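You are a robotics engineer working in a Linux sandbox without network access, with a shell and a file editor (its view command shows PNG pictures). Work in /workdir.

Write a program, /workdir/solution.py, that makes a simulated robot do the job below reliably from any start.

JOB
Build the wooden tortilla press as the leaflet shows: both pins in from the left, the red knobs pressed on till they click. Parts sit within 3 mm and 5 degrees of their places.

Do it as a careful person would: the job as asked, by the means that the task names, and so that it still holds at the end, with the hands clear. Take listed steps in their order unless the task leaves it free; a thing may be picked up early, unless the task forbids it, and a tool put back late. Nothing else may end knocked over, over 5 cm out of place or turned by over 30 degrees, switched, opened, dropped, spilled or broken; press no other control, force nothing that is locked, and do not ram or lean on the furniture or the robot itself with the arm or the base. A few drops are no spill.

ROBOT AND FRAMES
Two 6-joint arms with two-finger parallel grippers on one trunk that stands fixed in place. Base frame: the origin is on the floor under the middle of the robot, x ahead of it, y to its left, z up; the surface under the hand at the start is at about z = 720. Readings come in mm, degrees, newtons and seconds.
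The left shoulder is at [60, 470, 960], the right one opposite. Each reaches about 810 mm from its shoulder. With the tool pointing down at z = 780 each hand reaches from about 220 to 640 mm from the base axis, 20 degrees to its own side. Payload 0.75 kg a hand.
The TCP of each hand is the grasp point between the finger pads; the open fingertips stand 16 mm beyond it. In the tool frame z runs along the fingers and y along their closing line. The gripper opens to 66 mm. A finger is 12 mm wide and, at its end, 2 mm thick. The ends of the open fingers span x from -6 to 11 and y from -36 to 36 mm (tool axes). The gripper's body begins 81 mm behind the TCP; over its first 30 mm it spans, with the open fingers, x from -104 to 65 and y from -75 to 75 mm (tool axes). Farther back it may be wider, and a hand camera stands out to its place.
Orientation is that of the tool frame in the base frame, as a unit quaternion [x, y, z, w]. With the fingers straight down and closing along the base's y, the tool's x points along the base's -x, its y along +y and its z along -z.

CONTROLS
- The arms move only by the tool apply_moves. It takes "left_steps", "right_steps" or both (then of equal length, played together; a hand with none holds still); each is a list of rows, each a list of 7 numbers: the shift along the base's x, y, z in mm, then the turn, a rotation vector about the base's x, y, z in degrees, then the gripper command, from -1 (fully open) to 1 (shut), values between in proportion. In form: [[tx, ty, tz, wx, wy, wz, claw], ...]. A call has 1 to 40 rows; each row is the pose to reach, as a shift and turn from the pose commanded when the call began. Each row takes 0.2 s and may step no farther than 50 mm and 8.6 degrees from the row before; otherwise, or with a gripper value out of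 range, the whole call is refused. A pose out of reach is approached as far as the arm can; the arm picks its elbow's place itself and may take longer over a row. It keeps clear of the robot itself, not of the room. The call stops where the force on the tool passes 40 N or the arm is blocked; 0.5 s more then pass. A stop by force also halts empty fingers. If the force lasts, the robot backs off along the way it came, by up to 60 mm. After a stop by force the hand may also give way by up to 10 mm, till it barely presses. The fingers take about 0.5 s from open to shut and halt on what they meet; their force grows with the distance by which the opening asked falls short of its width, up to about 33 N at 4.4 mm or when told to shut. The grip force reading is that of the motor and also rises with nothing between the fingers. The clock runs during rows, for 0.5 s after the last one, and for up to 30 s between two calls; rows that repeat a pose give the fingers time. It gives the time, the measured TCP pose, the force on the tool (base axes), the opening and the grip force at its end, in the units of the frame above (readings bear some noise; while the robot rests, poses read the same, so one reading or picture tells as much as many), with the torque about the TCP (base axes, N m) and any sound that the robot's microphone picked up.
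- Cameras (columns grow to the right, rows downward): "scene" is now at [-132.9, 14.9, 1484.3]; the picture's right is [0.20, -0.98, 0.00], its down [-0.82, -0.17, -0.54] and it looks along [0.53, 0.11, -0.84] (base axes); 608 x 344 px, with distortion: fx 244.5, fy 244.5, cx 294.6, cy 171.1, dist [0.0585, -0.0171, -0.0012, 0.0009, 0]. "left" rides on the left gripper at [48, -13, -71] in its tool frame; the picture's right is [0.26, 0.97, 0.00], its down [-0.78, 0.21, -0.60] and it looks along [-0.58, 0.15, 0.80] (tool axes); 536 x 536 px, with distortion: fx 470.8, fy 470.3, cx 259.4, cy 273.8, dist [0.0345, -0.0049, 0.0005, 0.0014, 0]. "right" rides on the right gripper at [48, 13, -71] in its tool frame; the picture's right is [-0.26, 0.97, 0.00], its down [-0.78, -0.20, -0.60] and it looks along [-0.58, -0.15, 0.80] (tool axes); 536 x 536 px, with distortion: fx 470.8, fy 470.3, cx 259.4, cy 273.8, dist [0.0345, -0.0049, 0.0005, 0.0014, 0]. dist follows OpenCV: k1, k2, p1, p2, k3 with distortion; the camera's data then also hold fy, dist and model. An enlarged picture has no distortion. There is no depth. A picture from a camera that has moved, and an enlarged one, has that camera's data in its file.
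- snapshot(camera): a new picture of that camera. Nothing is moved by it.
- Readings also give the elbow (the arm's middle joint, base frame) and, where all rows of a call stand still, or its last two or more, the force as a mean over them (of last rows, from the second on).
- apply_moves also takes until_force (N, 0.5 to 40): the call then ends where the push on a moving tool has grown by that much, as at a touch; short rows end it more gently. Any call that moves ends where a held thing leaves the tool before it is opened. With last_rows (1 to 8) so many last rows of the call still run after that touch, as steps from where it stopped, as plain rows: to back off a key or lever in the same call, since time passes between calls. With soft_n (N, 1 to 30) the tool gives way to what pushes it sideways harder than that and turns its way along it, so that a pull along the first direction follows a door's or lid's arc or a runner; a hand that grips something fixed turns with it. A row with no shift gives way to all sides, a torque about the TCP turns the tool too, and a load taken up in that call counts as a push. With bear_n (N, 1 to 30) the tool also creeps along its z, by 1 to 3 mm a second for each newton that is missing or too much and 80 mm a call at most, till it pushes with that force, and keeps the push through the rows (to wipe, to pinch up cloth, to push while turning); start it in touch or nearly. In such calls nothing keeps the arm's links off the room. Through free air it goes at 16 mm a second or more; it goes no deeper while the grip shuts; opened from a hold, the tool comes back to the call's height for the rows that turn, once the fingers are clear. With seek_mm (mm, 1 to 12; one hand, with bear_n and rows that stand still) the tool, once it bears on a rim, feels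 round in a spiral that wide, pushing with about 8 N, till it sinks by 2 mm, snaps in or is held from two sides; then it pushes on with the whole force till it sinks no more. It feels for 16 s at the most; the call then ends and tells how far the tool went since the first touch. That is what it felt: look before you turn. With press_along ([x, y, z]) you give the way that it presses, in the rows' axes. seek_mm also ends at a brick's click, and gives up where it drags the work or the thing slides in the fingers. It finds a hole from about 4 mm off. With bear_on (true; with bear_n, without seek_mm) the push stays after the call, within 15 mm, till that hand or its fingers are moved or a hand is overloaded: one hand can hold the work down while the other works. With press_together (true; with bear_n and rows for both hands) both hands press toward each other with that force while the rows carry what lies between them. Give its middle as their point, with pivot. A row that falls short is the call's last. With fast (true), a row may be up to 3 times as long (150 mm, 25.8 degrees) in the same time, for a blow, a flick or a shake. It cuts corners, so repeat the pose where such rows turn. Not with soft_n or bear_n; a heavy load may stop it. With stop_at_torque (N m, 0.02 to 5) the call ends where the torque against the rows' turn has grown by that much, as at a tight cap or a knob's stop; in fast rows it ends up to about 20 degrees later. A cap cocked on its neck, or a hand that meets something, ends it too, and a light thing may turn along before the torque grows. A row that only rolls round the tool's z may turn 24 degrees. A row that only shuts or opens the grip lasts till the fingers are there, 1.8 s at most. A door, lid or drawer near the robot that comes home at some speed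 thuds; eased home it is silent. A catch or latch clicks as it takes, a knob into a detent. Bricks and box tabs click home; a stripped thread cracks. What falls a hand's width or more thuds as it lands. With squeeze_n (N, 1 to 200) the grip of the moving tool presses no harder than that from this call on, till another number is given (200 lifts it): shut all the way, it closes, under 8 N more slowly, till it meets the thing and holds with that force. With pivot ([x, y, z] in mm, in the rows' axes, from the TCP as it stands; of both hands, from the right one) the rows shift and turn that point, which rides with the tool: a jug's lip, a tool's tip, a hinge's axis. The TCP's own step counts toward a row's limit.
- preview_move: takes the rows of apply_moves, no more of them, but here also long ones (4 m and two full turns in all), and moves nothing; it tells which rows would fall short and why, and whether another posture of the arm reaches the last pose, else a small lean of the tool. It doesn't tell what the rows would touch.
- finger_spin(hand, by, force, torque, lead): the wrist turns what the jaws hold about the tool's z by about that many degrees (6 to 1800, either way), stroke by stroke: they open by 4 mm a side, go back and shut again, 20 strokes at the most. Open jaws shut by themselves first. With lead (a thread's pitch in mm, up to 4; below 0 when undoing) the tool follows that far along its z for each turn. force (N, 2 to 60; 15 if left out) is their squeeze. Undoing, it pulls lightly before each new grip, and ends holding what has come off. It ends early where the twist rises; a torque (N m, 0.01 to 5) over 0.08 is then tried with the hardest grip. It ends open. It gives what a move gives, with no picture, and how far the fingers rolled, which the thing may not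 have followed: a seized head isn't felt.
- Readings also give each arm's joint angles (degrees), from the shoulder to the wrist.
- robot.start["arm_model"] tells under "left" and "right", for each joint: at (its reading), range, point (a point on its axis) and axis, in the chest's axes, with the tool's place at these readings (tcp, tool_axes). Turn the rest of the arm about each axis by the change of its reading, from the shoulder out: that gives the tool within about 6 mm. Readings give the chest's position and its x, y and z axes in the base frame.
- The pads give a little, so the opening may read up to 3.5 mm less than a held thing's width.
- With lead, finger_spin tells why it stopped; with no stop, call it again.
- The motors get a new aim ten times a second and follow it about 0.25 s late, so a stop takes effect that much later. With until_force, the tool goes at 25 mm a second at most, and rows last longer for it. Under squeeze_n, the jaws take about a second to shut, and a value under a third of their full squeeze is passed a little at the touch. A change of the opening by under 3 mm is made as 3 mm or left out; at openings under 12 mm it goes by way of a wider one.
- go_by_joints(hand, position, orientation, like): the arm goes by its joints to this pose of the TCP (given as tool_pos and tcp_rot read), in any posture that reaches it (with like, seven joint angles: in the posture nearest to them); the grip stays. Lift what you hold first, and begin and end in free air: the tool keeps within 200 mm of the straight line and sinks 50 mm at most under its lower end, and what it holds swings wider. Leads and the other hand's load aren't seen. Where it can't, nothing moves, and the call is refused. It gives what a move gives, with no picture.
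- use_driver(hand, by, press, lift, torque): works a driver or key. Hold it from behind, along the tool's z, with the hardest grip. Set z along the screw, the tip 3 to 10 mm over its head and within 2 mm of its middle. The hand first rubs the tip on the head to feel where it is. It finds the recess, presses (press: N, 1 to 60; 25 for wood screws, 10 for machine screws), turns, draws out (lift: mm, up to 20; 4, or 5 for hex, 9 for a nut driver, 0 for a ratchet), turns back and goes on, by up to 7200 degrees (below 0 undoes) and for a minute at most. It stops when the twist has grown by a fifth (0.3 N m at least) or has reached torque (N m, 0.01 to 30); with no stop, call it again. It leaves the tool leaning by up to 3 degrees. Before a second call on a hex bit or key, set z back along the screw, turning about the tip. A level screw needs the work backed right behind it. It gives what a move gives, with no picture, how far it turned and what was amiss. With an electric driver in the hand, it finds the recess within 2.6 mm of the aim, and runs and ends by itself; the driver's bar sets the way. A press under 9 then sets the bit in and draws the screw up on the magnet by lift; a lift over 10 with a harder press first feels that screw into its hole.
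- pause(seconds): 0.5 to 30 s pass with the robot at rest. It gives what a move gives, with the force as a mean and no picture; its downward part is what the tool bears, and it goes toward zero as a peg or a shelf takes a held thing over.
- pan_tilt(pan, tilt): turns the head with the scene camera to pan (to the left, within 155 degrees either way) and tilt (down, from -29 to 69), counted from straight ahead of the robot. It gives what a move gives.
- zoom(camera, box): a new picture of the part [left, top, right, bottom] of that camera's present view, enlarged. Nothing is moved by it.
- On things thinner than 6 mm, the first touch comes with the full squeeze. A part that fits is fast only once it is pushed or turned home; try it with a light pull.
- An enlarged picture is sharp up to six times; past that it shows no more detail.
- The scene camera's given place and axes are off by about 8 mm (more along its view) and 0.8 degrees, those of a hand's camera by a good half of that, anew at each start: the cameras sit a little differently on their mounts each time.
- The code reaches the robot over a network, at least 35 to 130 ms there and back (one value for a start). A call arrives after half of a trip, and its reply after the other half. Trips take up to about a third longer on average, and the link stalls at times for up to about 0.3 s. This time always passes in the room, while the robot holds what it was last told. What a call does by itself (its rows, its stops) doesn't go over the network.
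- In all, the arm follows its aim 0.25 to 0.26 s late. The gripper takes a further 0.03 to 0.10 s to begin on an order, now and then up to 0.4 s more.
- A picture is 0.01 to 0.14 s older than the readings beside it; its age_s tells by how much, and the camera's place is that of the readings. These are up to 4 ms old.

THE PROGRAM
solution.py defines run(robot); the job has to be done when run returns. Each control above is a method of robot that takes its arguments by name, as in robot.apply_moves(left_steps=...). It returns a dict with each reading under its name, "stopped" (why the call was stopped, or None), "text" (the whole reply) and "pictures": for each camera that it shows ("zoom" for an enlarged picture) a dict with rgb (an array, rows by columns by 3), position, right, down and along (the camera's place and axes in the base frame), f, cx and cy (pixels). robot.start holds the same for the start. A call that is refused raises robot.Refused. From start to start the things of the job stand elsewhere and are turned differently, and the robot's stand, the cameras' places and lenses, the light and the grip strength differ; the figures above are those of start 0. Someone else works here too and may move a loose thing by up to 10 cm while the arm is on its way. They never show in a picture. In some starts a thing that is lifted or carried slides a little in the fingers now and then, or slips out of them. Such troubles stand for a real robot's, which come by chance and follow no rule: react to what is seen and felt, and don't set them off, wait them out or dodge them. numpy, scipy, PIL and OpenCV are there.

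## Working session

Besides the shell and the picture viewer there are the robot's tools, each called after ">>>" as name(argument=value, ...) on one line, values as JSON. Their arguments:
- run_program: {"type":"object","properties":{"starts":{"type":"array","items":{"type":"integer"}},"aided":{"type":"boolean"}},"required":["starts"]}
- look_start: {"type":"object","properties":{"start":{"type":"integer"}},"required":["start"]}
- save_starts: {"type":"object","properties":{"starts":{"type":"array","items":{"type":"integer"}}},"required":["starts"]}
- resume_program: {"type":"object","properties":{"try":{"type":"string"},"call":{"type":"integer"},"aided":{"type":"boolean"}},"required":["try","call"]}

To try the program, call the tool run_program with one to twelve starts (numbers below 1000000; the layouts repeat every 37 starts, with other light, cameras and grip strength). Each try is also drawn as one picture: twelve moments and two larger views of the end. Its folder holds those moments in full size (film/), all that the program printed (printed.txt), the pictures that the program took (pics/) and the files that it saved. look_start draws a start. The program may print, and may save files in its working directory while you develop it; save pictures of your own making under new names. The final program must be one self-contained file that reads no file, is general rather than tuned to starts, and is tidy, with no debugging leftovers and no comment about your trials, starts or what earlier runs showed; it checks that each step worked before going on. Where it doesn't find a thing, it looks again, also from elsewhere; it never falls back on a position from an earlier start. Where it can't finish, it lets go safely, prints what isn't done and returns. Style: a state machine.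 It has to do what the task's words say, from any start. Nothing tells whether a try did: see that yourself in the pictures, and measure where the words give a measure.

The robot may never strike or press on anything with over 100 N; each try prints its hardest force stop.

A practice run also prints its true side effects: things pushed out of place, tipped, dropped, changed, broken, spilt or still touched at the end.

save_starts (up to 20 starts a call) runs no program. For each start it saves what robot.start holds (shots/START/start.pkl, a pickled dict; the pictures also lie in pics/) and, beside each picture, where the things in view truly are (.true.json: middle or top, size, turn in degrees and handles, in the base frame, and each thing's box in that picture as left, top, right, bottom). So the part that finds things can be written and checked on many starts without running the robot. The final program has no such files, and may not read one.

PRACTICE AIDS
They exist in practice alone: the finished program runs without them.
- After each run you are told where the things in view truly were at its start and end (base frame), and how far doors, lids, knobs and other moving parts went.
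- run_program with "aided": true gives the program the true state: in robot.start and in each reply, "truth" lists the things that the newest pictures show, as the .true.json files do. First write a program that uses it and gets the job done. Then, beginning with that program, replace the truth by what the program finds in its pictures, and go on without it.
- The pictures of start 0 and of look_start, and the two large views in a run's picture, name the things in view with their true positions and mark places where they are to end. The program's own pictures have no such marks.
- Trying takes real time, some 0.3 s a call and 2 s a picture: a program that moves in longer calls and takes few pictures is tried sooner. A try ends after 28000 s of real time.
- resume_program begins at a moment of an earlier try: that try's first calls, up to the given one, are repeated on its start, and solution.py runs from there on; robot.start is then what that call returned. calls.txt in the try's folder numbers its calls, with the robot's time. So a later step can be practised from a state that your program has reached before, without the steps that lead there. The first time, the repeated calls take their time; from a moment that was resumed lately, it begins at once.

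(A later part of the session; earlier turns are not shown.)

```bash
cd /workdir; cat src/e_robot.py
```

```text
# ------------------------------------------------------------------------------------------------ clearance

MARGINS = {"knuckle": 3, "left": 7, "right": 7, "forearm": 10, "leaflet": 15, "shirt": 10, "platform": 2}


class Cluster:
    """Several posed shapes as one set of points and solids, for measuring clearances. Rough models get a margin."""

    def __init__(self, pieces):
        solids = [np.c_[normals @ T[:3, :3].T, -bounds - MARGINS.get(kind, 0) - normals @ T[:3, :3].T @ T[:3, 3]]
                  for kind, T in pieces for normals, bounds, *_ in SHAPES[kind].solids]
        planes = np.array([np.resize(solid, (max(map(len, solids)), 4)) for solid in solids], np.float32)
        self.normals, self.offsets = planes[..., :3].transpose(1, 0, 2), planes[..., 3].T[..., None]
        self.points = np.vstack([carry(T, SHAPES[kind].skin) for kind, T in pieces]).astype(np.float32)
        self.margins = np.concatenate([np.full(len(SHAPES[kind].skin), MARGINS.get(kind, 0), np.float32) for kind, _ in pieces])
        self.low, self.high = self.points.min(axis=0) - 45, self.points.max(axis=0) + 45

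    def distance(self, other, T):
        points = carry(T, other.points).astype(np.float32)
        close = np.all((points > self.low) & (points < self.high), axis=1)
        if not close.any():
            return 30.0
        points, margins = points[close], other.margins[close]
        middle, half = (points.max(axis=0) + points.min(axis=0)) / 2, np.ptp(points, axis=0) / 2
        near = (self.normals @ middle - np.abs(self.normals) @ half + self.offsets[..., 0]).max(axis=0) < 40
        gaps = (self.normals[:, near] @ points.T + self.offsets[:, near]).max(axis=0) - margins
        return float(gaps.min(initial=30.0))

    def clearance(self, other, T):
        """The gap, up to 30 mm, to another cluster that stands at the pose T."""
        return min(self.distance(other, T), other.distance(self, inv(T)))


# ------------------------------------------------------------------------------------------------ the robot

class Trouble(Exception):
    """A step has gone wrong in a way that a fresh look and another attempt may mend."""


WANDER = spread(0.8, 0.3)
PARK = {name: shifted(pointing(0, 0), (330, 470 * side, 990)) for name, side in SIDES.items()}


def reported_pose(reply, name):
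    T = pose(reply[name + "_tool_pos"])
    T[:3, :3] = Rotation.from_quat(reply[name + "_tcp_rot"]).as_matrix()
    return T


def jaw_poses(gap):
    return [pose(gap / 2 * Y), np.diag([1.0, -1, 1, 1]) @ pose(gap / 2 * Y)]


def hand_pieces(name, gap):
    return [(name, np.eye(4)), *((kind, T) for kind in ("finger", "knuckle") for T in jaw_poses(gap))]


@functools.cache
def empty_hand(name, gap):
    return Cluster(hand_pieces(name, gap))


class Arm:
    """One arm: where it truly is, and the commands that bring its soft, sticky joints to given angles."""

    # For each joint: by how much the command must usually lead it to move it down or up, and its N m for each degree.
    LEAD = np.array([[-0.17, 0.15], [-2.3, -0.2], [-0.65, 0.2], [-0.2, 0.15], [-0.35, 0.15], [-0.15, 0.15]])
    LEAD_RANGE = np.array([[1.0], [2.6], [1.9], [1.6], [1.6], [1.6]])
    STIFFNESS = np.array([3.25, 3.25, 3.4, 1.2, 1.2, 0.5])

    def __init__(self, name, belief, start):
        self.name, self.side, self.belief = name, SIDES[name], belief
        self.linkage = belief.add(Linkage(self.side), Linkage.SPREAD)
        self.tool = belief.add(Body(name, self.linkage), WANDER)
        mount = inv(reported_pose(start, name)) @ picture_pose(start["pictures"][name])
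        self.camera = belief.add(Body(None, self.tool, mount), spread(3.5, 0.35))
        self.sighted = False
        self.fingers = [belief.add(Body("finger", self.tool)) for _ in range(2)]
        self.knuckles = [belief.add(Body("knuckle", finger)) for finger in self.fingers]
        self.forearm = belief.add(Body("forearm", self.tool))
        self.linkage.q = np.delete(start[name + "_joint angles"], 2)
        self.aim, self.opening, self.held, self.grasp = reported_pose(start, name), WIDE_OPEN, None, None
        self.lead, self.lead_doubt = self.LEAD.copy(), np.zeros((6, 2, 2))
        self.command, self.sense = self.q, np.zeros(6, int)
        self.unsettle(1.0)
        self.read(start)

    @property
    def q(self):
        return self.linkage.q

    @property
    def pose(self):
        return self.tool.pose

    def read(self, reply):
        """Takes in new readings. The part of the error that the joints do not explain changes as the hand travels."""
        angles, reported = np.delete(reply[self.name + "_joint angles"], 2), reported_pose(reply, self.name)
        rounded, weights = forward(self.side, angles), np.array([0.6, 0.6, 0.6, 0.7, 0.7, 0.7])
        miss = np.r_[reported[:3, 3] - rounded[:3, 3], turn_of(reported @ inv(rounded))] * weights
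        J = jacobian(self.side, angles, reported[:3, 3]) * weights[:, None]
        before, self.linkage.q = self.pose, angles + np.linalg.solve(J.T @ J + np.eye(6), J.T @ miss)
        distance, angle = apart(before, self.pose)
        if distance + angle > 0.5:
            self.belief.fade(self.tool, np.exp(-(distance + 3 * angle + 4) / 500), WANDER)
            self.unsettle((distance + 3 * angle) / 400)
        self.gap, self.force = reply[self.name + "_finger_gap"], np.array(reply[self.name + "_contact_force"])
        for finger, T in zip(self.fingers, jaw_poses(self.gap)):
            finger.local = T
        frames, _, tool = links(self.side, self.q)
        self.forearm.local = inv(tool) @ frames[3]

    def pose_at(self, q):
        return self.linkage.solve(q)[0] @ self.tool.local

    def joints_for(self, T, like=None, rounds=3):
        """The readings at which the tool truly has the pose T, or None."""
        error = inv(forward(self.side, self.q)) @ self.pose
        for turn in range(rounds):
            q = inverse(self.side, T @ inv(error), like)
            if q is None:
                return None
            if turn < rounds - 1:
                error = inv(forward(self.side, q)) @ self.pose_at(q)
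        return q if np.all((q > JOINT_LOW + 2) & (q < JOINT_HIGH - 2)) else None

    def strain(self, T):
        """How awkward a tool pose is: near full stretch, near a straight wrist or near a joint's limit."""
        q = self.joints_for(T, rounds=2) if T[2, 2] < 0 and wrist_reach(self.side, T) < 615 else None
        if q is None or q[2] < 31 or q[4] < 14:
            return np.inf
        margins = np.minimum(q - JOINT_LOW, JOINT_HIGH - q)
        if margins.min() < 4.5:
            return np.inf
        return np.sum(np.clip([(66 - q[2]) / 15, (40 - q[4]) / 15, *(25 - margins) / 12], 0, None) ** 2) + (q[3] / 120) ** 2 + (q[5] / 150) ** 2

    def hand(self):
        """The gripper with its load, in the tool's axes."""
        load = [(self.held.kind, self.held.local)] if self.held else []
        return Cluster(hand_pieces(self.name, max(self.gap, self.opening)) + load)

    def line(self, *poses, step=12.0):
        """Joint angles, one set a row, along straight lines through the poses."""
        path, here = [self.q], self.pose
        for T in poses:
            distance, angle = apart(here, T)
            count = int(max(distance / step, angle * 4 / step)) + 1
            for k in range(1, count + 1):
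                path.append(self.joints_for(blend(here, T, k / count), path[-1]))
                if path[-1] is None:
                    raise Trouble(f"the {self.name} arm cannot reach along its line")
            here = T
        return path[1:]

    def swing(self, start, goal, step=32.0):
        """Joint angles, one set a row, of an even swing that starts and ends gently."""
        probes = [forward(self.side, start + share * (goal - start)) for share in np.linspace(0, 1, 7)]
        pace = max(max(distance / step, angle * 5 / step) for distance, angle in map(apart, probes, probes[1:]))
        count = int(7.5 * pace) + 1
        shares = np.arange(1, count + 1) / count
        return [start + (share - np.sin(2 * np.pi * share) / (9 * np.pi)) * (goal - start) for share in shares]

    def correction(self, T, nose, slack):
        """A short path that brings `nose`, a point in the tool's axes, to its place at the pose T.

        The wrist's joints move in jerks, so they stay where they are unless they are off by more than `slack`.
        """
        goal = self.joints_for(T, self.q)
        if goal is None:
            raise Trouble(f"a pose is out of the {self.name} arm's reach")
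        goal[3:] = np.where(np.abs(goal - self.q)[3:] > slack, goal[3:], self.q[3:])
        for _ in range(2):
            point = carry(self.pose_at(goal), nose)
            J = jacobian(self.side, goal, point)[:3, :3]
            goal[:3] += np.linalg.solve(J, carry(T, nose) - point)
        goal[:3] = np.where(np.abs(goal - self.q)[:3] * length(J.T) > 0.3, goal[:3], self.q[:3])
        count = int(apart(self.pose, self.pose_at(goal))[0] / 4) + 1
        return [self.q + (goal - self.q) * (k + 1) / count for k in range(count)]

    def circling(self, nose, way, radius):
        """A path that takes the nose round its present place, across `way`, in a spiral that widens and narrows again."""
        steer = np.linalg.inv(jacobian(self.side, self.q, carry(self.pose, nose))[:3, :3])
        across = unit(np.cross(way, X if abs(way[0]) < 0.7 else Y))
        return [self.q + np.r_[steer @ carry(pose(turn=way * 36 * k), across) * radius * min(k / 14, 1, (30 - k) / 5), 0, 0, 0]
                for k in range(1, 31)]

    def commands(self, path, nose=FINGERTIP, force=0 * Z):
        """The commanded poses for a path along which the nose exerts a force.

        A joint that moves is led by its friction, after its slack is taken up.
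        """
        commands, last, self.sense = [], self.q, np.zeros(6, int)
        torques = force @ jacobian(self.side, self.q, carry(self.pose, nose))[:3] / DEGREE / 1000
        middle, half = self.lead.mean(axis=1) + torques / self.STIFFNESS, (self.lead[:, 1] - self.lead[:, 0]) / 2
        for q in path:
            self.sense = np.where(np.abs(q - last) > 0.005, np.sign(q - last), self.sense).astype(int)
            if not commands:
                commands.append(last + middle + 0.8 * self.sense * half)
            commands.append(q + middle + self.sense * half)
            last = q
        self.command = commands[-1]
        return [forward(self.side, np.clip(q, JOINT_LOW, JOINT_HIGH)) for q in commands]

    def unsettle(self, share):
        """The joints' leads change with the posture and the load."""
        self.lead_doubt += np.array([0.06, 0.6, 0.4, 0.08, 0.15, 0.05])[:, None, None] ** 2 * min(share, 1) * [[1, 0.5], [0.5, 1]]

    def learn(self):
        """After a move in free air, each joint that moved has stopped where its lead just fails to move it on."""
        for joint in np.flatnonzero(self.sense):
            way, doubt = int(self.sense[joint] > 0), self.lead_doubt[joint]
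            gain = doubt[way] / (doubt[way, way] + (0.08, 0.12, 0.14, 0.25, 0.25, 0.25)[joint] ** 2)
            surprise, most = self.command[joint] - self.q[joint] - self.lead[joint, way], (0.5, 1.5, 1.0, 1.2, 1.2, 1.2)[joint]
            self.lead[joint] += gain * np.clip(surprise, -most, most)
            self.lead[joint].sort()
            doubt -= np.outer(gain, doubt[way])
        self.lead = np.clip(self.lead, self.LEAD - self.LEAD_RANGE, self.LEAD + self.LEAD_RANGE)
        self.unsettle(0.01)

    def rows(self, poses):
        claw = float(np.clip(1 - 2 * self.opening / WIDE_OPEN, -1, 1))
        rows = [[*map(float, T[:3, 3] - self.aim[:3, 3]), *map(float, turn_of(T @ inv(self.aim))), claw] for T in poses]
        self.aim = poses[-1]
        return rows


class Rig:
    """The robot with its belief about the room: moving, looking, and keeping the two in step."""

    def __init__(self, robot):
        self.robot, self.belief = robot, Belief()
        self.room = Body()
        self.eye = self.belief.add(Body(None, self.room), spread(8, 0.6))
        self.belief.add(Body("platform", self.room))
        self.arms = [Arm(name, self.belief, robot.start) for name in SIDES]
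        self.left, self.right = self.arms
        self.lenses = {name: {key: picture[key] for key in ("f", "cx", "cy", "dist")} | {"size": picture["rgb"].shape[1::-1]}
                       for name, picture in robot.start["pictures"].items()}
        self.heard = ""

    def call(self, name, **arguments):
        reply = getattr(self.robot, name)(**arguments)
        if "left_tool_pos" in reply:
            for arm in self.arms:
                arm.read(reply)
        self.heard += reply["text"]
        return reply

    def anchor(self):
        """Makes the commanded poses known ones, which hold the arms where they are."""
        for arm in self.arms:
            q = np.clip(arm.q + arm.lead.mean(axis=1), JOINT_LOW, JOINT_HIGH)
            arm.aim, arm.sense = forward(arm.side, q), np.zeros(6, int)
            try:
                self.call("go_by_joints", hand=arm.name, position=arm.aim[:3, 3].tolist(), like=np.insert(q, 2, 0).tolist(),
                          orientation=Rotation.from_matrix(arm.aim[:3, :3]).as_quat().tolist())
            except self.robot.Refused:
                arm.aim = forward(arm.side, arm.q)  # A call that was stopped leaves the command about there.

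    def send(self, plans):
        """Plays commanded poses, a list for each arm, in rows that keep to the limits. False if they were cut short."""
        count = max(map(len, plans.values()))
        rows, last = {arm: [] for arm in plans}, {arm: arm.aim for arm in plans}
        for k in range(count):
            goal = {arm: poses[min(k, len(poses) - 1)] for arm, poses in plans.items()}
            parts = 1 + int(max(max(distance / 48, angle / 8.3) for distance, angle in (apart(last[arm], goal[arm]) for arm in plans)))
            for arm in plans:
                rows[arm] += [blend(last[arm], goal[arm], (part + 1) / parts) for part in range(parts)]
            last = goal
        for first in range(0, max(map(len, rows.values())), 40):
            reply = self.call("apply_moves", **{arm.name + "_steps": arm.rows(rows[arm][first:first + 40]) for arm in plans})
            if reply["stopped"] or "out of reach" in reply["text"]:
                self.anchor()
                return False
        return True

    def move(self, paths, pushes=None):
        """Moves arms along their paths of joint angles. `pushes` gives nose and force for those that are in touch."""
        pushes = pushes or {}
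        done = self.send({arm: (poses := arm.commands(path, *pushes.get(arm, ()))) + poses[-1:] for arm, path in paths.items()})
        for arm in paths:
            if done and arm not in pushes:
                arm.learn()
        return done

    def grip(self, arm, opening):
        """Opens or shuts the jaws while the arm holds still."""
        arm.opening = opening
        self.move({arm: [arm.q] * 2})

    def follow(self, arm, *poses, step=12.0):
        """Moves the tool through free air along straight lines."""
        if not self.move({arm: arm.line(*poses, step=step)}):
            raise Trouble(f"the {arm.name} hand met something")

    def settle(self, arm, T, nose=FINGERTIP, tolerance=1.0, way=0 * Z, free=True):
        """Brings a point of the tool to its place at the pose T; errors along `way` count less. If not free, it may be in touch."""
        if apart(arm.pose, T)[0] > 12:
            self.follow(arm, T)
        for turn in range(9 if free else 3):
            miss, slack = carry(T, nose) - carry(arm.pose, nose), (0.3 + 0.3 * tolerance) * (1 + turn / 3)
            path = arm.correction(T, nose, slack)
            if length(miss - 0.7 * (miss @ way) * way) < tolerance * (1 + turn / 8) and np.all(path[-1][3:] == arm.q[3:]):
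                break
            if not self.move({arm: path}, None if free else {arm: ()}):
                raise Trouble(f"the {arm.name} hand met something")

    def press(self, goals, first, most, tolerance=0.8):
        """Brings noses to their places against resistance; `goals` gives each arm's pose, nose and way.

        The force added rises from `first` to `most` newtons as needed. Gives the distance that is still lacking.
        """
        forces = dict.fromkeys(goals, first)
        while True:
            done = self.move({arm: arm.correction(T, nose, 1.5) for arm, (T, nose, _) in goals.items()},
                             {arm: (nose, forces[arm] * way) for arm, (_, nose, way) in goals.items()})
            lacking = {arm: (carry(T, nose) - carry(arm.pose, nose)) @ way for arm, (T, nose, way) in goals.items()}
            behind = [arm for arm in goals if lacking[arm] > tolerance]
            if not done or not behind or any(forces[arm] >= most for arm in behind):
                return max(lacking.values())
            for arm in behind:
                forces[arm] = min(most, forces[arm] + np.clip(0.8 * lacking[arm], 1, 4))

    def other(self, arm):
        return self.right if arm is self.left else self.left

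    def clutter(self, without, more=(), but=None):
        """The solids, less one and less all that ride on the bodies `without`, and further pairs of kind and pose."""
        return Cluster([*((body.kind, body.pose) for body in self.belief.solids([but]) if not any(map(body.rides_on, without))), *more])

    def route(self, arm, goal):
        """A path to the joint angles `goal` that stays clear of everything, over higher ground if need be."""
        hand, clutter, ends, best = arm.hand(), self.clutter([arm.tool]), (arm.q, goal), (-np.inf, None)
        poses = [arm.pose_at(q) for q in ends]
        room = [clutter.clearance(hand, T) for T in poses]
        for lifts in ((0, 0), (40, 0), (0, 40), (40, 40), (90, 40), (40, 90), (90, 90), (160, 160), (240, 240)):
            stops = [ends[0], *(self.raised(arm, q, T, lift) for q, T, lift in zip(ends, poses, lifts) if lift), ends[1]]
            path = [q for a, b in zip(stops, stops[1:]) for q in arm.swing(a, b)]
            spare = np.inf
            for a, b in zip([arm.q] + path, path):
                for T in (arm.pose_at((a + b) / 2), arm.pose_at(b)):
                    need = min(20, *(gap + 0.15 * apart(T, end)[0] - 1 for gap, end in zip(room, poses)))
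                    spare = min(spare, clutter.clearance(hand, T) - need)
                if spare < min(best[0], 0):
                    break
            if spare >= 0:
                return path
            best = max(best, (spare, path), key=lambda option: option[0])
        if best[0] < -15:
            raise Trouble(f"the {arm.name} hand has no clear way")
        return best[1]

    @staticmethod
    def raised(arm, q, T, lift):
        """The joint angles for a pose higher up, drawn toward the shoulder as far as the reach demands."""
        inward = unit((shoulder(arm.side) - T[:3, 3]) * (1, 1, 0))
        for back in range(0, 200, 10):
            above = shifted(T, lift * Z + back * inward)
            if wrist_reach(arm.side, above) < 590 and (joints := arm.joints_for(above, q, 2)) is not None:
                return joints
        return q

    def travel(self, arm, T):
        """Takes the tool to a pose by a clear route."""
        goal = arm.joints_for(T)
        if goal is None:
            raise Trouble(f"a pose is out of the {arm.name} arm's reach")
        if not self.move({arm: self.route(arm, goal)}):
            raise Trouble(f"the {arm.name} hand met something on its way")

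    def park(self, *arms):
        """Takes hands to their places at the sides. One that is hemmed in tries again when the other has gone."""
        for turn, arm in enumerate([*arms, *arms[:-1]]):
            try:
                if apart(arm.pose, PARK[arm.name])[0] > 40:
                    self.travel(arm, PARK[arm.name])
            except Trouble:
                if turn >= len(arms) - 1:
                    raise

    def turn_head(self, pan, tilt):
        self.call("pan_tilt", pan=pan, tilt=tilt)
        picture = self.call("zoom", camera="scene", box=[0, 0, *self.lenses["scene"]["size"]])["pictures"]["zoom"]
        self.belief.put(self.eye, self.room, picture_pose(picture), spread(8, 0.6))

    def shoot(self, arm=None, at=None, width=np.inf):
        """A view of an arm's camera, or of the head's, enlarged till it is about `width` mm high round a point."""
        name, camera = (arm.name, arm.camera) if arm else ("scene", self.eye)
        lens = self.lenses[name]
        size = np.array(lens["size"], float)
        box, middle = size, size / 2
        if at is not None:
            local = carry(inv(camera.pose), at)
            box = size * np.clip(width * lens["f"] / local[2] / size[1], 1 / 6, 1)
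            slope = local[:2] / local[2]
            middle = slope * (1 + lens["dist"][0] * slope @ slope) * lens["f"] + (lens["cx"], lens["cy"])
            middle = np.clip(middle, box / 2, size - box / 2)
        reply = self.call("zoom", camera=name, box=np.r_[middle - box / 2, middle + box / 2].round(1).tolist())
        view = View(reply["pictures"]["zoom"], camera)
        view.pose = camera.pose
        return view

    def look(self, views, bodies):
        """Updates the belief with the views, and gives the share of its edges that each body showed, with all that ride on it.

        Bodies that are not where they should be are left out of the update; those out of sight are not listed.
        """
        saved, shares = self.belief.save(), {}
        bodies = [body for body in bodies if body.known]
        for _ in range(3):
            found = self.belief.fit(views, bodies) if bodies else {}
            for body in bodies:
                counts = np.array([result for (_, other), result in found.items() if other.rides_on(body)]).reshape(-1, 2)
                if counts[:, 0].sum() >= 15:
                    shares[body] = float(np.average(counts[:, 1], weights=counts[:, 0]))
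            missing = [body for body in bodies if shares.get(body, 1) < 0.25]
            if not missing:
                break
            bodies = [body for body in bodies if body not in missing]
            self.belief.restore(saved)
        return shares

    def fit_camera_mount(self, arm, view):
        """Finds how the camera sits on the hand, from the open fingers in its view."""
        saved = self.belief.save()
        for step in (1.5, 0.7, 0.3):
            search, shifts = Search(self.belief, [view], self.belief.bodies, step), step * grid((-9,) * 3, (9,) * 3, 1)
            merit = sum(search.rate("finger", finger.pose, shifts)[0] for finger in arm.fingers) - (length(shifts) / 40) ** 2
            arm.camera.local = shifted(arm.camera.local, -shifts[merit.argmax()] @ arm.pose[:3, :3])
            view.pose = arm.camera.pose
        found = self.belief.fit([view], arm.fingers, [0])
        if len(found) == 2 and min(share for _, share in found.values()) > 0.6:
            return True
        self.belief.restore(saved)
        view.pose = arm.camera.pose
        return False

    def vantage(self, arm, at, sight, distance, keep_off=()):
        """A free and easy tool pose from which the camera has a point in the clear part of its view, about along `sight`.

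        `keep_off` lists further pairs of kind and pose to stay clear of.
        """
        axis, options = unit(np.array([0, -0.15, 1])), []
        for heading, lean, roll in itertools.product(range(0, 360, 30), (10, 25, 40), range(0, 360, 30)):
            rotation = pointing(heading, lean, roll)
            camera = rotation @ arm.camera.local
            miss = np.arccos(np.clip(camera[:3, :3] @ axis @ unit(np.array(sight, float)), -1, 1)) / DEGREE
            if miss < 40:
                T = shifted(rotation, at - carry(camera, axis * distance))
                options.append((arm.strain(T) + (miss / 12) ** 2 + apart(T, arm.pose)[1] / 90, T))
        hand, clutter = arm.hand(), self.clutter([arm.tool], keep_off)
        for cost, T in sorted(options, key=lambda option: option[0]):
            if cost < np.inf and clutter.clearance(hand, T) > 22:
                return T
        return None
```

```bash
cd /workdir; cat src/d_search.py src/f_bench.py
```

```text
# ------------------------------------------------------------------------------------------------ searching for a thing

def grid(low, high, step):
    lines = [np.linspace(a, b, int(round((b - a) / step)) + 1) for a, b in zip(low, high)]
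    return np.stack(np.meshgrid(*lines, indexing="ij"), axis=-1).reshape(-1, len(low))


PATCHES = {
    "block": {"brown": grid((-12, -7, 4), (12, 7, 40), 12)},
    "post": {"brown": grid((-12, -11, 4), (12, 11, 76), 18)},
    "bar": {"maroon": grid((-47, -11, 0), (47, 11, 0), 11)},
    "lid": {"pale": grid((-88, -76, 12), (58, 76, 12), 36)},
    "lever": {"pale": grid((-108, -6, 0), (40, 6, 0), 12), "green": grid((56, -6, 0), (108, 6, 0), 12)},
    "base": {"pale": grid((-110, -75, -4), (110, 75, -4), 40), "red": grid((-120, -52, -13.6), (-120, 52, -13.6), 13)},
    "pin": {"dark": grid((-5, 3, -5), (5, 11, 5), 5)},
    "knob": {"red": grid((-5, -15, -5), (5, -4, 5), 5)},
    "finger": {"black": grid((-1, 3, -20), (7, 3, 10), 5)}}


class Search:
    """Rates guesses at a body's pose by the edges and colours in some views; what others hide counts for nothing."""

    CELL = 4

    def __init__(self, belief, views, without, coarse):
        self.views, self.coarse = views, coarse
        self.depths = {view: self.depth_map(belief, view, without) for view in views}

    def depth_map(self, belief, view, without):
        columns, rows = (np.arange(self.CELL / 2, size + self.CELL, self.CELL) for size in view.size)
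        pixels = np.stack(np.meshgrid(columns, rows), axis=-1)
        rays = unit(np.c_[(pixels.reshape(-1, 2) - view.centre) / view.focus, np.ones(len(rows) * len(columns))])
        depth = np.full(len(rays), np.inf)
        for body in belief.solids(without):
            if body.kind != "board":
                camera = inv(body.pose) @ view.pose
                depth = np.minimum(depth, SHAPES[body.kind].cast(camera[:3, 3], rays @ camera[:3, :3].T))
        return cv2.erode(depth.reshape(len(rows), len(columns)).astype(np.float32), np.ones((2, 2)))

    def shows(self, view, points):
        pixels = view.project(points)
        column, row = np.moveaxis((pixels.clip(0, view.size - 1) / self.CELL).astype(int), -1, 0)
        return pixels, view.inside(pixels) & (length(points - view.pose[:3, 3]) < self.depths[view][row, column] + 8)

    def tinted(self, kind, points):
        """Which points could lie inside a thing of this kind, by their colour in the views that show them."""
        support, doubt = np.zeros(len(points)), np.zeros(len(points))
        for view in self.views:
            pixels, shown = self.shows(view, points)
            match = np.max([view.colours(pixels + aside, colour) for colour in PATCHES[kind] for aside in grid((-4, -4), (4, 4), 4)], axis=0)
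            support, doubt = support + shown * match, doubt + shown * (1 - match)
        return (support > 0.5) & (doubt < 0.5 * support)

    def rate(self, kind, T, shifts):
        """For the pose T moved by each shift: the evidence for it, and how many views' worth of it is in sight."""
        shape, merit, seen = SHAPES[kind], np.zeros(len(shifts)), np.zeros(len(shifts))
        cells = np.floor((shifts - shifts.min(axis=0)) / 60)
        for cell in np.unique(cells, axis=0):
            group = np.flatnonzero((cells == cell).all(axis=1))
            middle = shifts[group].mean(axis=0)
            here, aside = shifted(T, middle), (shifts[group] - middle)[:, None]
            for view in self.views:
                eye = carry(inv(here), view.pose[:3, 3])
                points, chosen = shape.contour(eye)
                chosen = np.flatnonzero(chosen)
                chosen = chosen[::max(1, len(chosen) // 90)]
                chosen = chosen[~shape.hides(eye, points[chosen])]
                points = carry(here, points[chosen])
                normals = view.normals(points, shape.tangents[chosen] @ here[:3, :3].T)
                pixels, shown = self.shows(view, points + aside)
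                outline = view.outlines(pixels, normals, 1.5 / (self.coarse * view.scale(points.mean(axis=0))))
                merit[group] += np.mean(shown * (outline - 0.25), axis=1)
                seen[group] += shown.mean(axis=1)
                for colour, patch in PATCHES[kind].items():
                    pixels, shown = self.shows(view, carry(here, patch) + aside)
                    merit[group] += np.mean(shown * (view.colours(pixels, colour) - 0.7), axis=1) / len(PATCHES[kind])
        return merit, seen


# ------------------------------------------------------------------------------------------------ the things on the table

def turns_about(axis, count):
    return [pose(turn=axis * 360 * k / count) for k in range(count)]


# The rotations that leave a part looking the same, and the directions in a part that can point up when it rests.
SYMMETRIES = {"block": turns_about(Z, 2), "post": turns_about(Z, 2), "lid": [pose()], "lever": turns_about(X, 2), "base": [pose()],
              "bar": [A @ B for A in turns_about(Z, 2) for B in turns_about(X, 2)], "pin": turns_about(Y, 24), "knob": turns_about(Y, 24)}
UPWARD = {"block": [Z, X, Y, -Z], "post": [Z, X, Y, -Z], "lid": [Z], "lever": [Z, Y], "bar": [Z, Y], "base": [Z],
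          "pin": [unit(Z + Y / 14), -Y], "knob": [Z, Y, -Y]}


def resting_poses(kind, up, step):
    """A part at rest on z = 0 with its middle over the origin, in all headings that look different."""
    shape, axis = SHAPES[kind], np.cross(up, Z)
    T = pose(turn=(unit(axis) if axis.any() else X) * np.arccos(up[2]) / DEGREE)
    T[:3, 3] = -np.r_[carry(T, shape.middle)[:2], carry(T, shape.skin)[:, 2].min()]
    period = 360 / sum(np.allclose(carry(S, up), up) for S in SYMMETRIES[kind])
    return [pose(turn=heading * Z) @ T for heading in np.linspace(0, period, int(np.ceil(period / step)), endpoint=False)]


def mismatch(kind, A, B):
    """The distance between the middles of a part at two poses, and the least angle between them."""
    middle = SHAPES[kind].middle
    angles = [np.arccos(np.clip((np.trace((inv(A) @ B @ S)[:3, :3]) - 1) / 2, -1, 1)) for S in SYMMETRIES[kind]]
    if kind in ("pin", "knob"):
        angles = [np.arccos(np.clip(A[:3, 1] @ B[:3, 1], -1, 1))]
    return length(carry(A, middle) - carry(B, middle)), min(angles) / DEGREE


def resting_base(along, tipping=(-145, -112)):
    """The pose of the base, in the board's axes, when its middle is drawn out to `along`.

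    It rides on the near brackets with its far edge on the board, and tips on the way till its near edge is on the table.
    """
    if along > -1.2:
        return pose((along, 0, BASE_THICKNESS))
    tilts = -(BRACKET_HEIGHT + BOARD_THICKNESS) / max(-11 - along, 100), BRACKET_HEIGHT / max(241 + along, 100)
    tilt = np.interp(along, tipping, tilts)
    return pose((along, 0, BRACKET_HEIGHT - (along + 126) * tilt), tilt / DEGREE * Y) @ pose(BASE_THICKNESS * Z)


class Bench:
    """The board, the base and the loose parts, and the search for them."""

    def __init__(self, rig):
        self.belief = belief = rig.belief
        self.rig, self.room = rig, rig.room
        self.board = belief.add(Body("board", rig.room, pose((560, 0, TABLE_Z + BOARD_THICKNESS))), spread((45, 45, 3), (0.2, 0.2, 2)))
        self.base = belief.add(Body("base", self.board, pose(BASE_THICKNESS * Z)), spread((0.8, 0.8, 0.1), (0.05, 0.05, 0.4)))
        for kind in ("leaflet", "shirt"):
            belief.add(Body(kind, self.board))
        self.parts = [belief.add(Body(kind, self.board, pose(place)), spread(1, 1))
                      for kind, places in STOCK.items() for place in places or [(0, 400, 0)]]
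        for part in self.parts:
            part.known = False

    @property
    def things(self):
        return [body for body in (self.board, self.base, *self.parts) if body.known]

    @property
    def base_ends(self):
        """The middles of the base's near and far lower edge, in the board's axes."""
        return carry(self.base.local, [(-120, 0, -BASE_THICKNESS), (120, 0, -BASE_THICKNESS)])

    @property
    def along(self):
        return self.base_ends[:, 0].mean()

    @property
    def base_is_home(self):
        return self.along > -2.5 and self.base_ends[:, 2].max() < 2.5

    def floors(self, spots):
        """The points over these spots on which a thing could rest."""
        origins, depth = np.c_[spots, np.full(len(spots), TABLE_Z + 200)], np.full(len(spots), 205.0)
        for body in self.things:
            if body.root is self.room:
                back = inv(body.pose)
                depth = np.minimum(depth, SHAPES[body.kind].cast(carry(back, origins), -back[:3, 2]))
        return origins - np.outer(depth, Z)

    def guesses(self, kind, search, centre, radius):
        """Poses in which a part could rest near a point, the most likely first."""
        step, found = 1.6 * search.coarse, []
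        spots = self.floors(grid(centre[:2] - radius, centre[:2] + radius, step))
        inner = list(PATCHES[kind].values())[0].mean(axis=0)
        for up in UPWARD[kind]:
            poses = resting_poses(kind, up, step / SHAPES[kind].size / DEGREE)
            for T in poses:
                if T is poses[0] or length(inner - SHAPES[kind].middle) > 12:
                    shifts = spots[search.tinted(kind, spots + carry(T, inner))]
                if len(shifts):
                    merit = search.rate(kind, T, shifts)[0]
                    found += [(merit[i], shifted(T, shifts[i])) for i in np.argsort(-merit)[:4]]
        return [T for merit, T in sorted(found, key=lambda guess: -guess[0]) if merit > 0.05]

    def overlaps(self, body, T):
        shape = SHAPES[body.kind]
        core = carry(T, (shape.skin + shape.middle) / 2)
        return any(SHAPES[other.kind].gap(carry(inv(other.pose), core)) < 0 for other in self.things if other not in (self.board, body))

    def choose(self, body, views, guesses, parent, least):
        """Tries guesses (pose, deviations, their frame) and keeps the best one whose merit for each view is at least `least`."""
        belief, judge = self.belief, Search(self.belief, views, [body], 1.2)
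        saved, best = belief.save(), (0.0, None)
        for T, deviations, frame in guesses:
            belief.put(body, parent, T, deviations, frame)
            counts = np.array(list(belief.fit(views, [body]).values())).reshape(-1, 2)
            merit, seen = (value[0] for value in judge.rate(body.kind, body.pose, np.zeros((1, 3))))
            merit += (counts[:, 0] @ counts[:, 1] / max(counts[:, 0].sum(), 1) - 0.6) * seen
            if merit > max(best[0], least * seen) and seen > 0.3 and not self.overlaps(body, body.pose):
                best = (merit, belief.save())
            belief.restore(saved)
        belief.restore(best[1] or saved)
        for view in views:
            view.pose = view.camera.pose
        return best[1] is not None

    def find_again(self, part, views):
        """Searches the views for a part that is not quite where it was."""
        before, part.known = part.pose, False
        return (self.choose(part, views, [(before, spread(3, 3), pose(part.middle))], part.parent, 0.55)
                or self.find_in_stock(part, views) or self.find(part, views, part.middle, 125))

    def find_in_stock(self, part, views):
        places = [self.board.pose @ pose(place) for place in STOCK[part.kind]]
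        guesses = [(T, spread((0.8, 0.8, 0.3), (0.6, 0.6, 1.5)), T) for T in places if not self.overlaps(part, T)]
        return self.choose(part, views, guesses, self.board, 0.38)

    def find(self, part, views, centre, radius):
        """Searches the views for a part that is not known at present, and tells whether it was found."""
        shape = SHAPES[part.kind]
        coarse, tilt, guesses = max(3.0, shape.size / 14), 4 if part.kind == "bar" else 1.5, []
        for T in self.guesses(part.kind, Search(self.belief, views, (), coarse), centre, radius):
            differences = (mismatch(part.kind, T, other) for other, _, _ in guesses)
            if all(distance > 3 * coarse or angle > 25 for distance, angle in differences) and not self.overlaps(part, T):
                guesses.append((T, spread((coarse, coarse, 0.6 * tilt), (tilt, tilt, 6)), pose(carry(T, shape.middle))))
            if len(guesses) == 7:
                break
        return self.choose(part, views, guesses, self.board, 0.68 if part.kind in ("block", "post", "bar", "lid") else 0.58)

    def base_guesses(self, views):
        """Poses for the base along the whole track on which it is drawn out, the most likely first."""
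        search = Search(self.belief, views, [body for body in self.things if body.rides_on(self.base)], 5.0)
        asides, guesses = grid((0, -36, 0), (0, 36, 0), 6), []
        track = [*(resting_base(along, (-110, -109)) for along in range(-240, -110, 6)),
                 *(resting_base(along, (-146, -145)) for along in range(-144, 1, 6))]
        for rest, yaw in itertools.product(track, range(-12, 13, 3)):
            T = self.board.pose @ rest @ pose(turn=yaw * Z)
            merit = search.rate("base", T, asides)[0]
            guesses.append((merit.max(), shifted(T, asides[merit.argmax()])))
        return [T for _, T in sorted(guesses, key=lambda guess: -guess[0])]

    def fit_base(self, views, guesses, least):
        """Fits the base from guesses (pose, deviations). Gives the shares of the best fit if it shows enough of its edges."""
        saved, best = self.belief.save(), (least, None, None)
        for T, deviations in guesses:
            self.belief.put(self.base, self.board, T, deviations)
            shares = self.rig.look(views, self.things)
            if shares.get(self.base, 0) > best[0]:
                best = (shares[self.base] + 0.03, shares, self.belief.save())
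            self.belief.restore(saved)
        self.belief.restore(best[2] or saved)
        return best[1]

    def find_base(self, views):
        """Searches the views for the base, first near where it was. Gives the shares of the fit."""
        near = [(self.base.pose, scale * spread((1, 1.3, 0.3), (0.4, 0.3, 0.5))) for scale in (0.5, 3, 8)]
        shares = (self.fit_base(views, near, 0.6)
                  or self.fit_base(views, [(T, spread((4, 4, 2), (1, 2.5, 2))) for T in self.base_guesses(views)[:4]], 0.72))
        if not shares:
            raise Trouble("the base is not to be seen")
        return shares

    def find_in_hand(self, arm, views):
        """Searches the views for a part that has slid or swung in the fingers."""
        part, pads = arm.held, arm.pose @ pose(8 * Z)
        guesses = [(pads @ pose(slide * Z, swing * Y) @ inv(pads) @ part.pose, spread((4, 0.5, 4), (1, 7, 1)), pads)
                   for slide in (0, 10) for swing in (0, 16, -16, 34, -34)]
        return self.choose(part, views, guesses, arm.tool, 0.3)
```

```bash
cd /workdir; cat src/c_vision.py
```

```text
# ------------------------------------------------------------------------------------------------ pictures

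def picture_pose(picture):
    T = np.eye(4)
    T[:3, :3] = Rotation.from_matrix(np.array([picture[key] for key in ("right", "down", "along")], float).T).as_matrix()
    T[:3, 3] = picture["position"]
    return T


def band(value, low, high, soft):
    return np.clip(np.minimum(value - low, high - value) / soft + 0.5, 0, 1)


class View:
    """An undistorted picture; `pose` is the best estimate of where its camera stood."""

    def __init__(self, picture, camera):
        self.camera, self.pose = camera, picture_pose(picture)
        self.rgb = np.asarray(picture["rgb"], np.uint8)
        self.focus, self.centre = picture["f"], np.array([picture["cx"], picture["cy"]])
        self.size = np.array(self.rgb.shape[1::-1])
        self.tone = cv2.GaussianBlur(np.sqrt(self.rgb.astype(np.float32) / 255 + 0.02), (0, 0), 0.7)
        self.maps = {}

    def project(self, points):
        local = carry(inv(self.pose), points)
        return local[..., :2] / np.maximum(local[..., 2:], 1.0) * self.focus + self.centre

    def inside(self, pixels, border=4):
        return np.all((pixels > border) & (pixels < self.size - 1 - border), axis=-1)

    def normals(self, points, tangents):
        along = self.project(points + 0.1 * tangents) - self.project(points)
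        return unit(along[:, ::-1] * (-1, 1))

    def scale(self, point):
        """Pixels to the mm at a point."""
        return self.focus / max(carry(inv(self.pose), point)[2], 20.0)

    def slopes(self, points, normals):
        """How far the points' pixels move along their normals for each part of a twist of the points."""
        local = carry(inv(self.pose), points)
        push = np.c_[normals, -np.sum(normals * local[:, :2], axis=1) / local[:, 2]] * (self.focus / local[:, 2:])
        push = push @ self.pose[:3, :3].T
        return np.hstack([push, np.cross(points, push)])

    def edges(self, pixels, normals, ridges, reach):
        """How far along each normal the best edge or drawn line lies, and how much it is to be trusted."""
        steps = np.arange(-np.ceil(reach) - 2, np.ceil(reach) + 2.01, 0.5)
        profile = 0
        for aside in (-1.5, 0, 1.5):
            at = pixels[:, None] + steps[:, None] * normals[:, None] + aside * (normals[:, ::-1] * (1, -1))[:, None]
            profile = profile + cv2.remap(self.tone, at.astype(np.float32), None, cv2.INTER_LINEAR, borderMode=cv2.BORDER_REPLICATE) / 3
        strength = length(profile[:, 4:-2] - profile[:, 2:-4])
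        strength[ridges] = (profile[ridges, 6:] + profile[ridges, :-6] - 2 * profile[ridges, 3:-3]).mean(axis=2).clip(min=0)
        steps = steps[4:-4]
        before, here, after = strength[:, :-2], strength[:, 1:-1], strength[:, 2:]
        merit = np.sqrt(here) * (here >= before) * (here >= after) * np.exp(-0.5 * (steps / reach) ** 2)
        rows, best = np.arange(len(pixels)), merit.argmax(axis=1)
        before, here, after = before[rows, best], here[rows, best], after[rows, best]
        offsets = steps[best] + np.clip(0.25 * (before - after) / np.minimum(before - 2 * here + after, -1e-9), -0.5, 0.5)
        return offsets, (merit[rows, best] > 0) * here**4 / (here**4 + 0.014**4)

    def outlines(self, pixels, normals, shrink):
        """Between 0 and 1: whether an edge of the right direction passes within a few pixels of the shrunk picture."""
        level = int(np.clip(np.round(-2 * np.log2(shrink)), 0, 5))
        shrink = 2 ** (-level / 2)
        if level not in self.maps:
            tone = cv2.GaussianBlur(cv2.resize(self.tone, None, fx=shrink, fy=shrink, interpolation=cv2.INTER_AREA), (0, 0), 1.0)
            gx, gy = cv2.Sobel(tone, -1, 1, 0) / 8, cv2.Sobel(tone, -1, 0, 1) / 8
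            xx, xy, yy = (gx * gx).sum(axis=2), (gx * gy).sum(axis=2), (gy * gy).sum(axis=2)
            self.maps[level] = np.array([
                cv2.GaussianBlur(((xx * np.cos(a) ** 2 + xy * np.sin(2 * a) + yy * np.sin(a) ** 2) / (xx + yy + 1e-4)) ** 4, (0, 0), 1.0)
                for a in np.arange(12) * np.pi / 12], np.float32)
        table = self.maps[level]
        turn = np.rint(np.arctan2(normals[..., 1], normals[..., 0]) * 12 / np.pi).astype(int) % 12
        column, row = np.moveaxis(((pixels + 0.5) * shrink).astype(int), -1, 0)
        return table[turn, row.clip(0, table.shape[1] - 1), column.clip(0, table.shape[2] - 1)]

    def colours(self, pixels, colour):
        """Between 0 and 1: whether the pixels have the named colour."""
        if colour not in self.maps:
            hue, saturation, value = cv2.split(cv2.cvtColor(cv2.GaussianBlur(self.rgb.astype(np.float32) / 255, (0, 0), 1.0), cv2.COLOR_RGB2HSV))
            hue = (hue + 180) % 360 - 180
            self.maps[colour] = {
                "brown": lambda: band(hue, 16, 31, 4) * band(saturation, 0.36, 2, 0.1) * band(value, 0.12, 2, 0.06),
                "maroon": lambda: band(hue, -10, 18.5, 4) * band(saturation, 0.33, 2, 0.1) * band(value, 0.06, 0.8, 0.06),
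                "red": lambda: band(hue, -20, 12, 6) * band(saturation, 0.5, 2, 0.1) * band(value, 0.25, 2, 0.1),
                "pale": lambda: band(hue, 27, 65, 6) * band(saturation, 0.12, 2, 0.06),
                "green": lambda: band(hue, 85, 160, 10) * band(saturation, 0.3, 2, 0.1),
                "dark": lambda: band(value / np.percentile(value, 75), -1, 0.66, 0.12) * band(saturation, -1, 0.55, 0.1),
                "black": lambda: band(value, -1, 0.3, 0.1)}[colour]()
        column, row = np.moveaxis((pixels + 0.5).astype(int), -1, 0)
        return self.maps[colour][row.clip(0, self.size[1] - 1), column.clip(0, self.size[0] - 1)]

    def align(self, points, normals, doubt):
        """The small rigid motion, within the covariance `doubt` about their middle, that lays the samples best on edges."""
        middle, every = points.mean(axis=0), max(1, len(points) // 220)
        points, normals = points[::every], normals[::every]
        slopes = self.slopes(points, normals) @ twist_map(pose(middle))
        metric, prior, random = slopes.T @ slopes / len(points), np.linalg.inv(doubt), np.random.default_rng(0)
        count = int(np.clip(40 * np.sqrt(np.linalg.det(np.eye(6) + doubt @ metric / 4)), 200, 12000))
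        guesses = np.vstack([np.zeros(6), random.multivariate_normal(np.zeros(6), 1.7 * doubt, count)])
        for shrink, scatter in ((0.35 if count > 3000 else 0.5, 3.5), (0.5, 2.0), (0.7, 1.2), (1.0, 0.7), (1.0, 0.7)):
            merit = -0.002 * np.sum(guesses @ prior * guesses, axis=1)
            for part in np.array_split(np.arange(len(guesses)), len(guesses) // 1000 + 1):
                pixels = self.project(points + guesses[part, None, :3] + np.cross(guesses[part, None, 3:] * DEGREE, points - middle))
                merit[part] += np.mean(self.inside(pixels, 0) * (self.outlines(pixels, normals, shrink) - 0.15), axis=1)
            best = guesses[np.argsort(-merit)[:max(6, len(guesses) // 60)]]
            near = np.linalg.inv(prior + metric / scatter**2 * 3)
            guesses = np.vstack([best, best.repeat(40, axis=0) + random.multivariate_normal(np.zeros(6), (near + near.T) / 2, 40 * len(best))])
        return pose(middle + best[0, :3], best[0, 3:]) @ pose(-middle)


# ------------------------------------------------------------------------------------------------ what is believed

def spread(shift, turn):
    """Standard deviations of a pose, each of the two parts given as one number or three."""
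    return np.r_[np.broadcast_to(shift, 3), np.broadcast_to(turn, 3)].astype(float)


class Body:
    """A frame that rides on a parent frame, with a shape or without. Its six errors are in its own axes."""

    errors = 6

    def __init__(self, kind=None, parent=None, local=np.eye(4)):
        self.kind, self.parent, self.local, self.slot = kind, parent, local, None
        self.known = True

    @property
    def pose(self):
        return self.local if self.parent is None else self.parent.pose @ self.local

    @property
    def at(self):
        return self.pose[:3, 3]

    def motion(self, size):
        """The twist that each of the filter's errors gives this frame."""
        G = np.zeros((6, size)) if self.parent is None else self.parent.motion(size)
        if self.slot is not None:
            G[:, self.slot] = twist_map(self.pose)
        return G

    def nudge(self, by):
        self.local = self.local @ pose(by[:3], by[3:])

    @property
    def middle(self):
        return carry(self.pose, SHAPES[self.kind].middle)

    @property
    def root(self):
        return self if self.parent is None else self.parent.root

    def rides_on(self, other):
        return self is other or (self.parent is not None and self.parent.rides_on(other))


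class Linkage(Body):
    """The tool's pose by an arm's joints, whose errors are the joints' offsets, their sag and the shoulder's place."""

    errors = 12
    SPREAD = np.array([1.5, 1.5, 1.5, 2.2, 2.2, 2.2, 0.8, 0.8, 0.8, 2, 2, 2])

    def __init__(self, side):
        super().__init__()
        self.side, self.local, self.q, self.cached = side, np.zeros(12), np.zeros(6), (None, None)

    def solve(self, q):
        """The true tool pose at these readings, and its twist for each error."""
        frames, axes, tool = links(self.side, q)
        loads = np.cross(tool[:3, 3] - frames[:, :3, 3], -Z)
        bends = np.zeros((6, 9))
        bends[:, :6] = np.eye(6)
        bends[[1, 2, 4], [6, 7, 8]] = np.sum(loads * axes, axis=1)[[1, 2, 4]] / (500, 300, 150)
        frames, axes, tool = links(self.side, q + bends @ self.local[:9])
        twists = np.vstack([np.cross(frames[:, :3, 3], axes).T, axes.T]) * DEGREE
        return shifted(tool, self.local[9:]), np.hstack([twists @ bends, np.eye(6, 3)])

    def solved(self):
        key = self.q.tobytes() + self.local.tobytes()
        if key != self.cached[0]:
            self.cached = (key, self.solve(self.q))
        return self.cached[1]

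    @property
    def pose(self):
        return self.solved()[0]

    def motion(self, size):
        G = np.zeros((6, size))
        G[:, self.slot] = self.solved()[1]
        return G

    def nudge(self, by):
        self.local = self.local + by


class Belief:
    """A Kalman filter over the errors of all bodies, updated with the edges found in pictures."""

    def __init__(self):
        self.bodies, self.cov = [], np.zeros((0, 0))

    def add(self, body, deviations=None):
        self.bodies.append(body)
        if deviations is not None:
            body.slot = slice(len(self.cov), len(self.cov) + body.errors)
            self.cov = np.pad(self.cov, (0, body.errors))
            self.loosen(body, deviations)
        return body

    def loosen(self, body, deviations, frame=None):
        """Adds to the doubt about a body, in its own axes or in those of a frame."""
        root = np.diag(deviations) if frame is None else np.linalg.solve(twist_map(body.pose), twist_map(frame) * deviations)
        self.cov[body.slot, body.slot] += root @ root.T

    def fade(self, body, share, deviations):
        """Keeps only a share of what is known about an error that wanders about zero."""
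        body.local = blend(np.eye(4), body.local, share)
        self.cov[body.slot] *= share
        self.cov[:, body.slot] *= share
        self.loosen(body, deviations * np.sqrt(1 - share**2))

    def put(self, body, parent, T, deviations, frame=None):
        """Starts afresh with a body, at the pose T and riding on the parent."""
        body.parent, body.local, body.known = parent, inv(parent.pose) @ T, True
        self.cov[body.slot], self.cov[:, body.slot] = 0, 0
        self.loosen(body, deviations, frame)

    def save(self):
        return [(body.parent, body.local, body.known) for body in self.bodies], self.cov.copy()

    def restore(self, saved):
        for body, state in zip(self.bodies, saved[0]):
            body.parent, body.local, body.known = state
        self.cov = saved[1].copy()

    def doubt(self, body, other, point):
        """Covariance of the shift (mm) of a point of a body, and of its turn (degrees), against another body."""
        G = np.linalg.solve(twist_map(pose(point)), body.motion(len(self.cov)) - other.motion(len(self.cov)))
        return G @ self.cov @ G.T

    def solids(self, without=()):
        return [body for body in self.bodies if body.kind and body.known and body not in without]

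    def hidden(self, view, points):
        """Which points other bodies hide in a view. The robot's parts are modelled roughly and get a margin."""
        hidden = np.zeros(len(points), bool)
        for body in self.solids():
            back = inv(body.pose)
            margin = {"finger": 1.0, "knuckle": 1.5, "left": 3.0, "right": 3.0, "forearm": 5.0}.get(body.kind, 0.0)
            eye = carry(back, view.pose[:3, 3])
            if not margin or SHAPES[body.kind].gap(eye[None]) > margin:
                hidden |= SHAPES[body.kind].hides(eye, carry(back, points), margin)
        return hidden

    def visible(self, view, bodies):
        """For each body the indices of the edge samples that the view should show."""
        facing = {}
        for body in bodies:
            if body.kind == "finger" and body.parent is not view.camera.parent:
                continue
            points, chosen = SHAPES[body.kind].contour(carry(inv(body.pose), view.pose[:3, 3]))
            points = carry(body.pose, points)
            chosen = np.flatnonzero(chosen & view.inside(view.project(points)) & (carry(inv(view.pose), points)[:, 2] > 30))
            facing[body] = (chosen, points[chosen])
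        if not facing:
            return {}
        hidden = self.hidden(view, np.vstack([points for _, points in facing.values()]))
        hidden = dict(zip(facing, np.split(hidden, np.cumsum([len(chosen) for chosen, _ in facing.values()])[:-1])))
        shown = {body: chosen if body.kind == "finger" else chosen[~hidden[body]] for body, (chosen, _) in facing.items()}
        return {body: chosen for body, chosen in shown.items() if len(chosen) >= 6}

    @staticmethod
    def samples(view, body, chosen):
        shape, T = SHAPES[body.kind], body.pose
        points = carry(T, shape.contour(carry(inv(T), view.pose[:3, 3]))[0][chosen])
        return points, view.project(points), view.normals(points, shape.tangents[chosen] @ T[:3, :3].T)

    def rough_alignment(self, view, shown, scope):
        """A coarse match of the whole picture; what rides in a hand or is much in doubt is matched by itself."""
        groups, motions = {}, {}
        for body in shown:
            leader = body
            while leader.parent is not None and (leader.slot is None or np.diag(self.cov)[leader.slot].max() < 2):
                leader = leader.parent
            if body.kind != "finger":
                groups.setdefault(leader, []).append(body)
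        for group in groups.values():
            points, _, normals = map(np.vstack, zip(*(self.samples(view, body, shown[body]) for body in group)))
            doubt = self.doubt(max(group, key=lambda body: len(shown[body])), view.camera, points.mean(axis=0))
            motions.update(dict.fromkeys(group, view.align(points, normals, scope**2 * doubt + np.diag(spread(0.6, 0.2) ** 2))))
        return motions

    def evidence(self, view, body, chosen, reach, motion=None):
        """The information that a view holds on a body's twist against the camera, and the share of edges found."""
        points, pixels, normals = self.samples(view, body, chosen)
        shape, middle = SHAPES[body.kind], points.mean(axis=0)
        start = pixels if motion is None else view.project(carry(motion, points))
        offsets, trust = view.edges(start, normals, shape.ridges[chosen], reach)
        scale = view.scale(middle)
        noise = np.hypot(0.6, 0.15 * scale)
        weights = trust / (1 + (offsets / max(reach / 3, noise)) ** 2) ** 2 * min(1.0, shape.step * scale / 4) / noise**2
        slopes = view.slopes(points, normals)
        information = slopes.T @ (slopes * weights[:, None])
        pull = slopes.T @ (weights * (offsets + np.sum((start - pixels) * normals, axis=1)))
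        # However many samples there are, the model and the lens allow only so much precision.
        floor = twist_map(pose(middle)) * spread(0.12, 0.12 / DEGREE / max(length(points - middle).mean(), 5))
        temper = np.linalg.inv(np.eye(6) + information @ floor @ floor.T)
        return temper @ information, temper @ pull, np.mean(trust * (np.abs(offsets) < 1.2 * noise + 0.4))

    def fit(self, views, bodies, scopes=(1.0,)):
        """Fits all errors to the views, after coarse matches within these shares of the doubt.

        Gives, for each view and body, the count of samples and the share of them that was found.
        """
        size = len(self.cov)
        prior, moved = np.linalg.inv(self.cov), np.zeros(size)
        shown, found = {}, {}
        for turn, reach in enumerate((4, 5, 4) * len(scopes) + (3, 2.5, 2, 2)):
            information, pull, found = prior.copy(), -prior @ moved, {}
            scope = scopes[turn // 3] if turn % 3 == 0 and turn // 3 < len(scopes) else 0
            for view in views:
                view.pose = view.camera.pose
                if turn == 0 or turn % 3 == 1:
                    shown[view] = self.visible(view, bodies)
                motions = self.rough_alignment(view, shown[view], scope) if scope else {}
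                for body, chosen in shown[view].items():
                    local, drive, share = self.evidence(view, body, chosen, reach, motions.get(body))
                    G = body.motion(size) - view.camera.motion(size)
                    information += G.T @ local @ G
                    pull += G.T @ drive
                    found[view, body] = (len(chosen), share)
            step = np.linalg.solve(information, pull)
            moved += step
            for body in self.bodies:
                if body.slot is not None:
                    body.nudge(step[body.slot])
        cov = np.linalg.inv(information)
        self.cov = (cov + cov.T) / 2
        for view in views:
            view.pose = view.camera.pose
        return found
```

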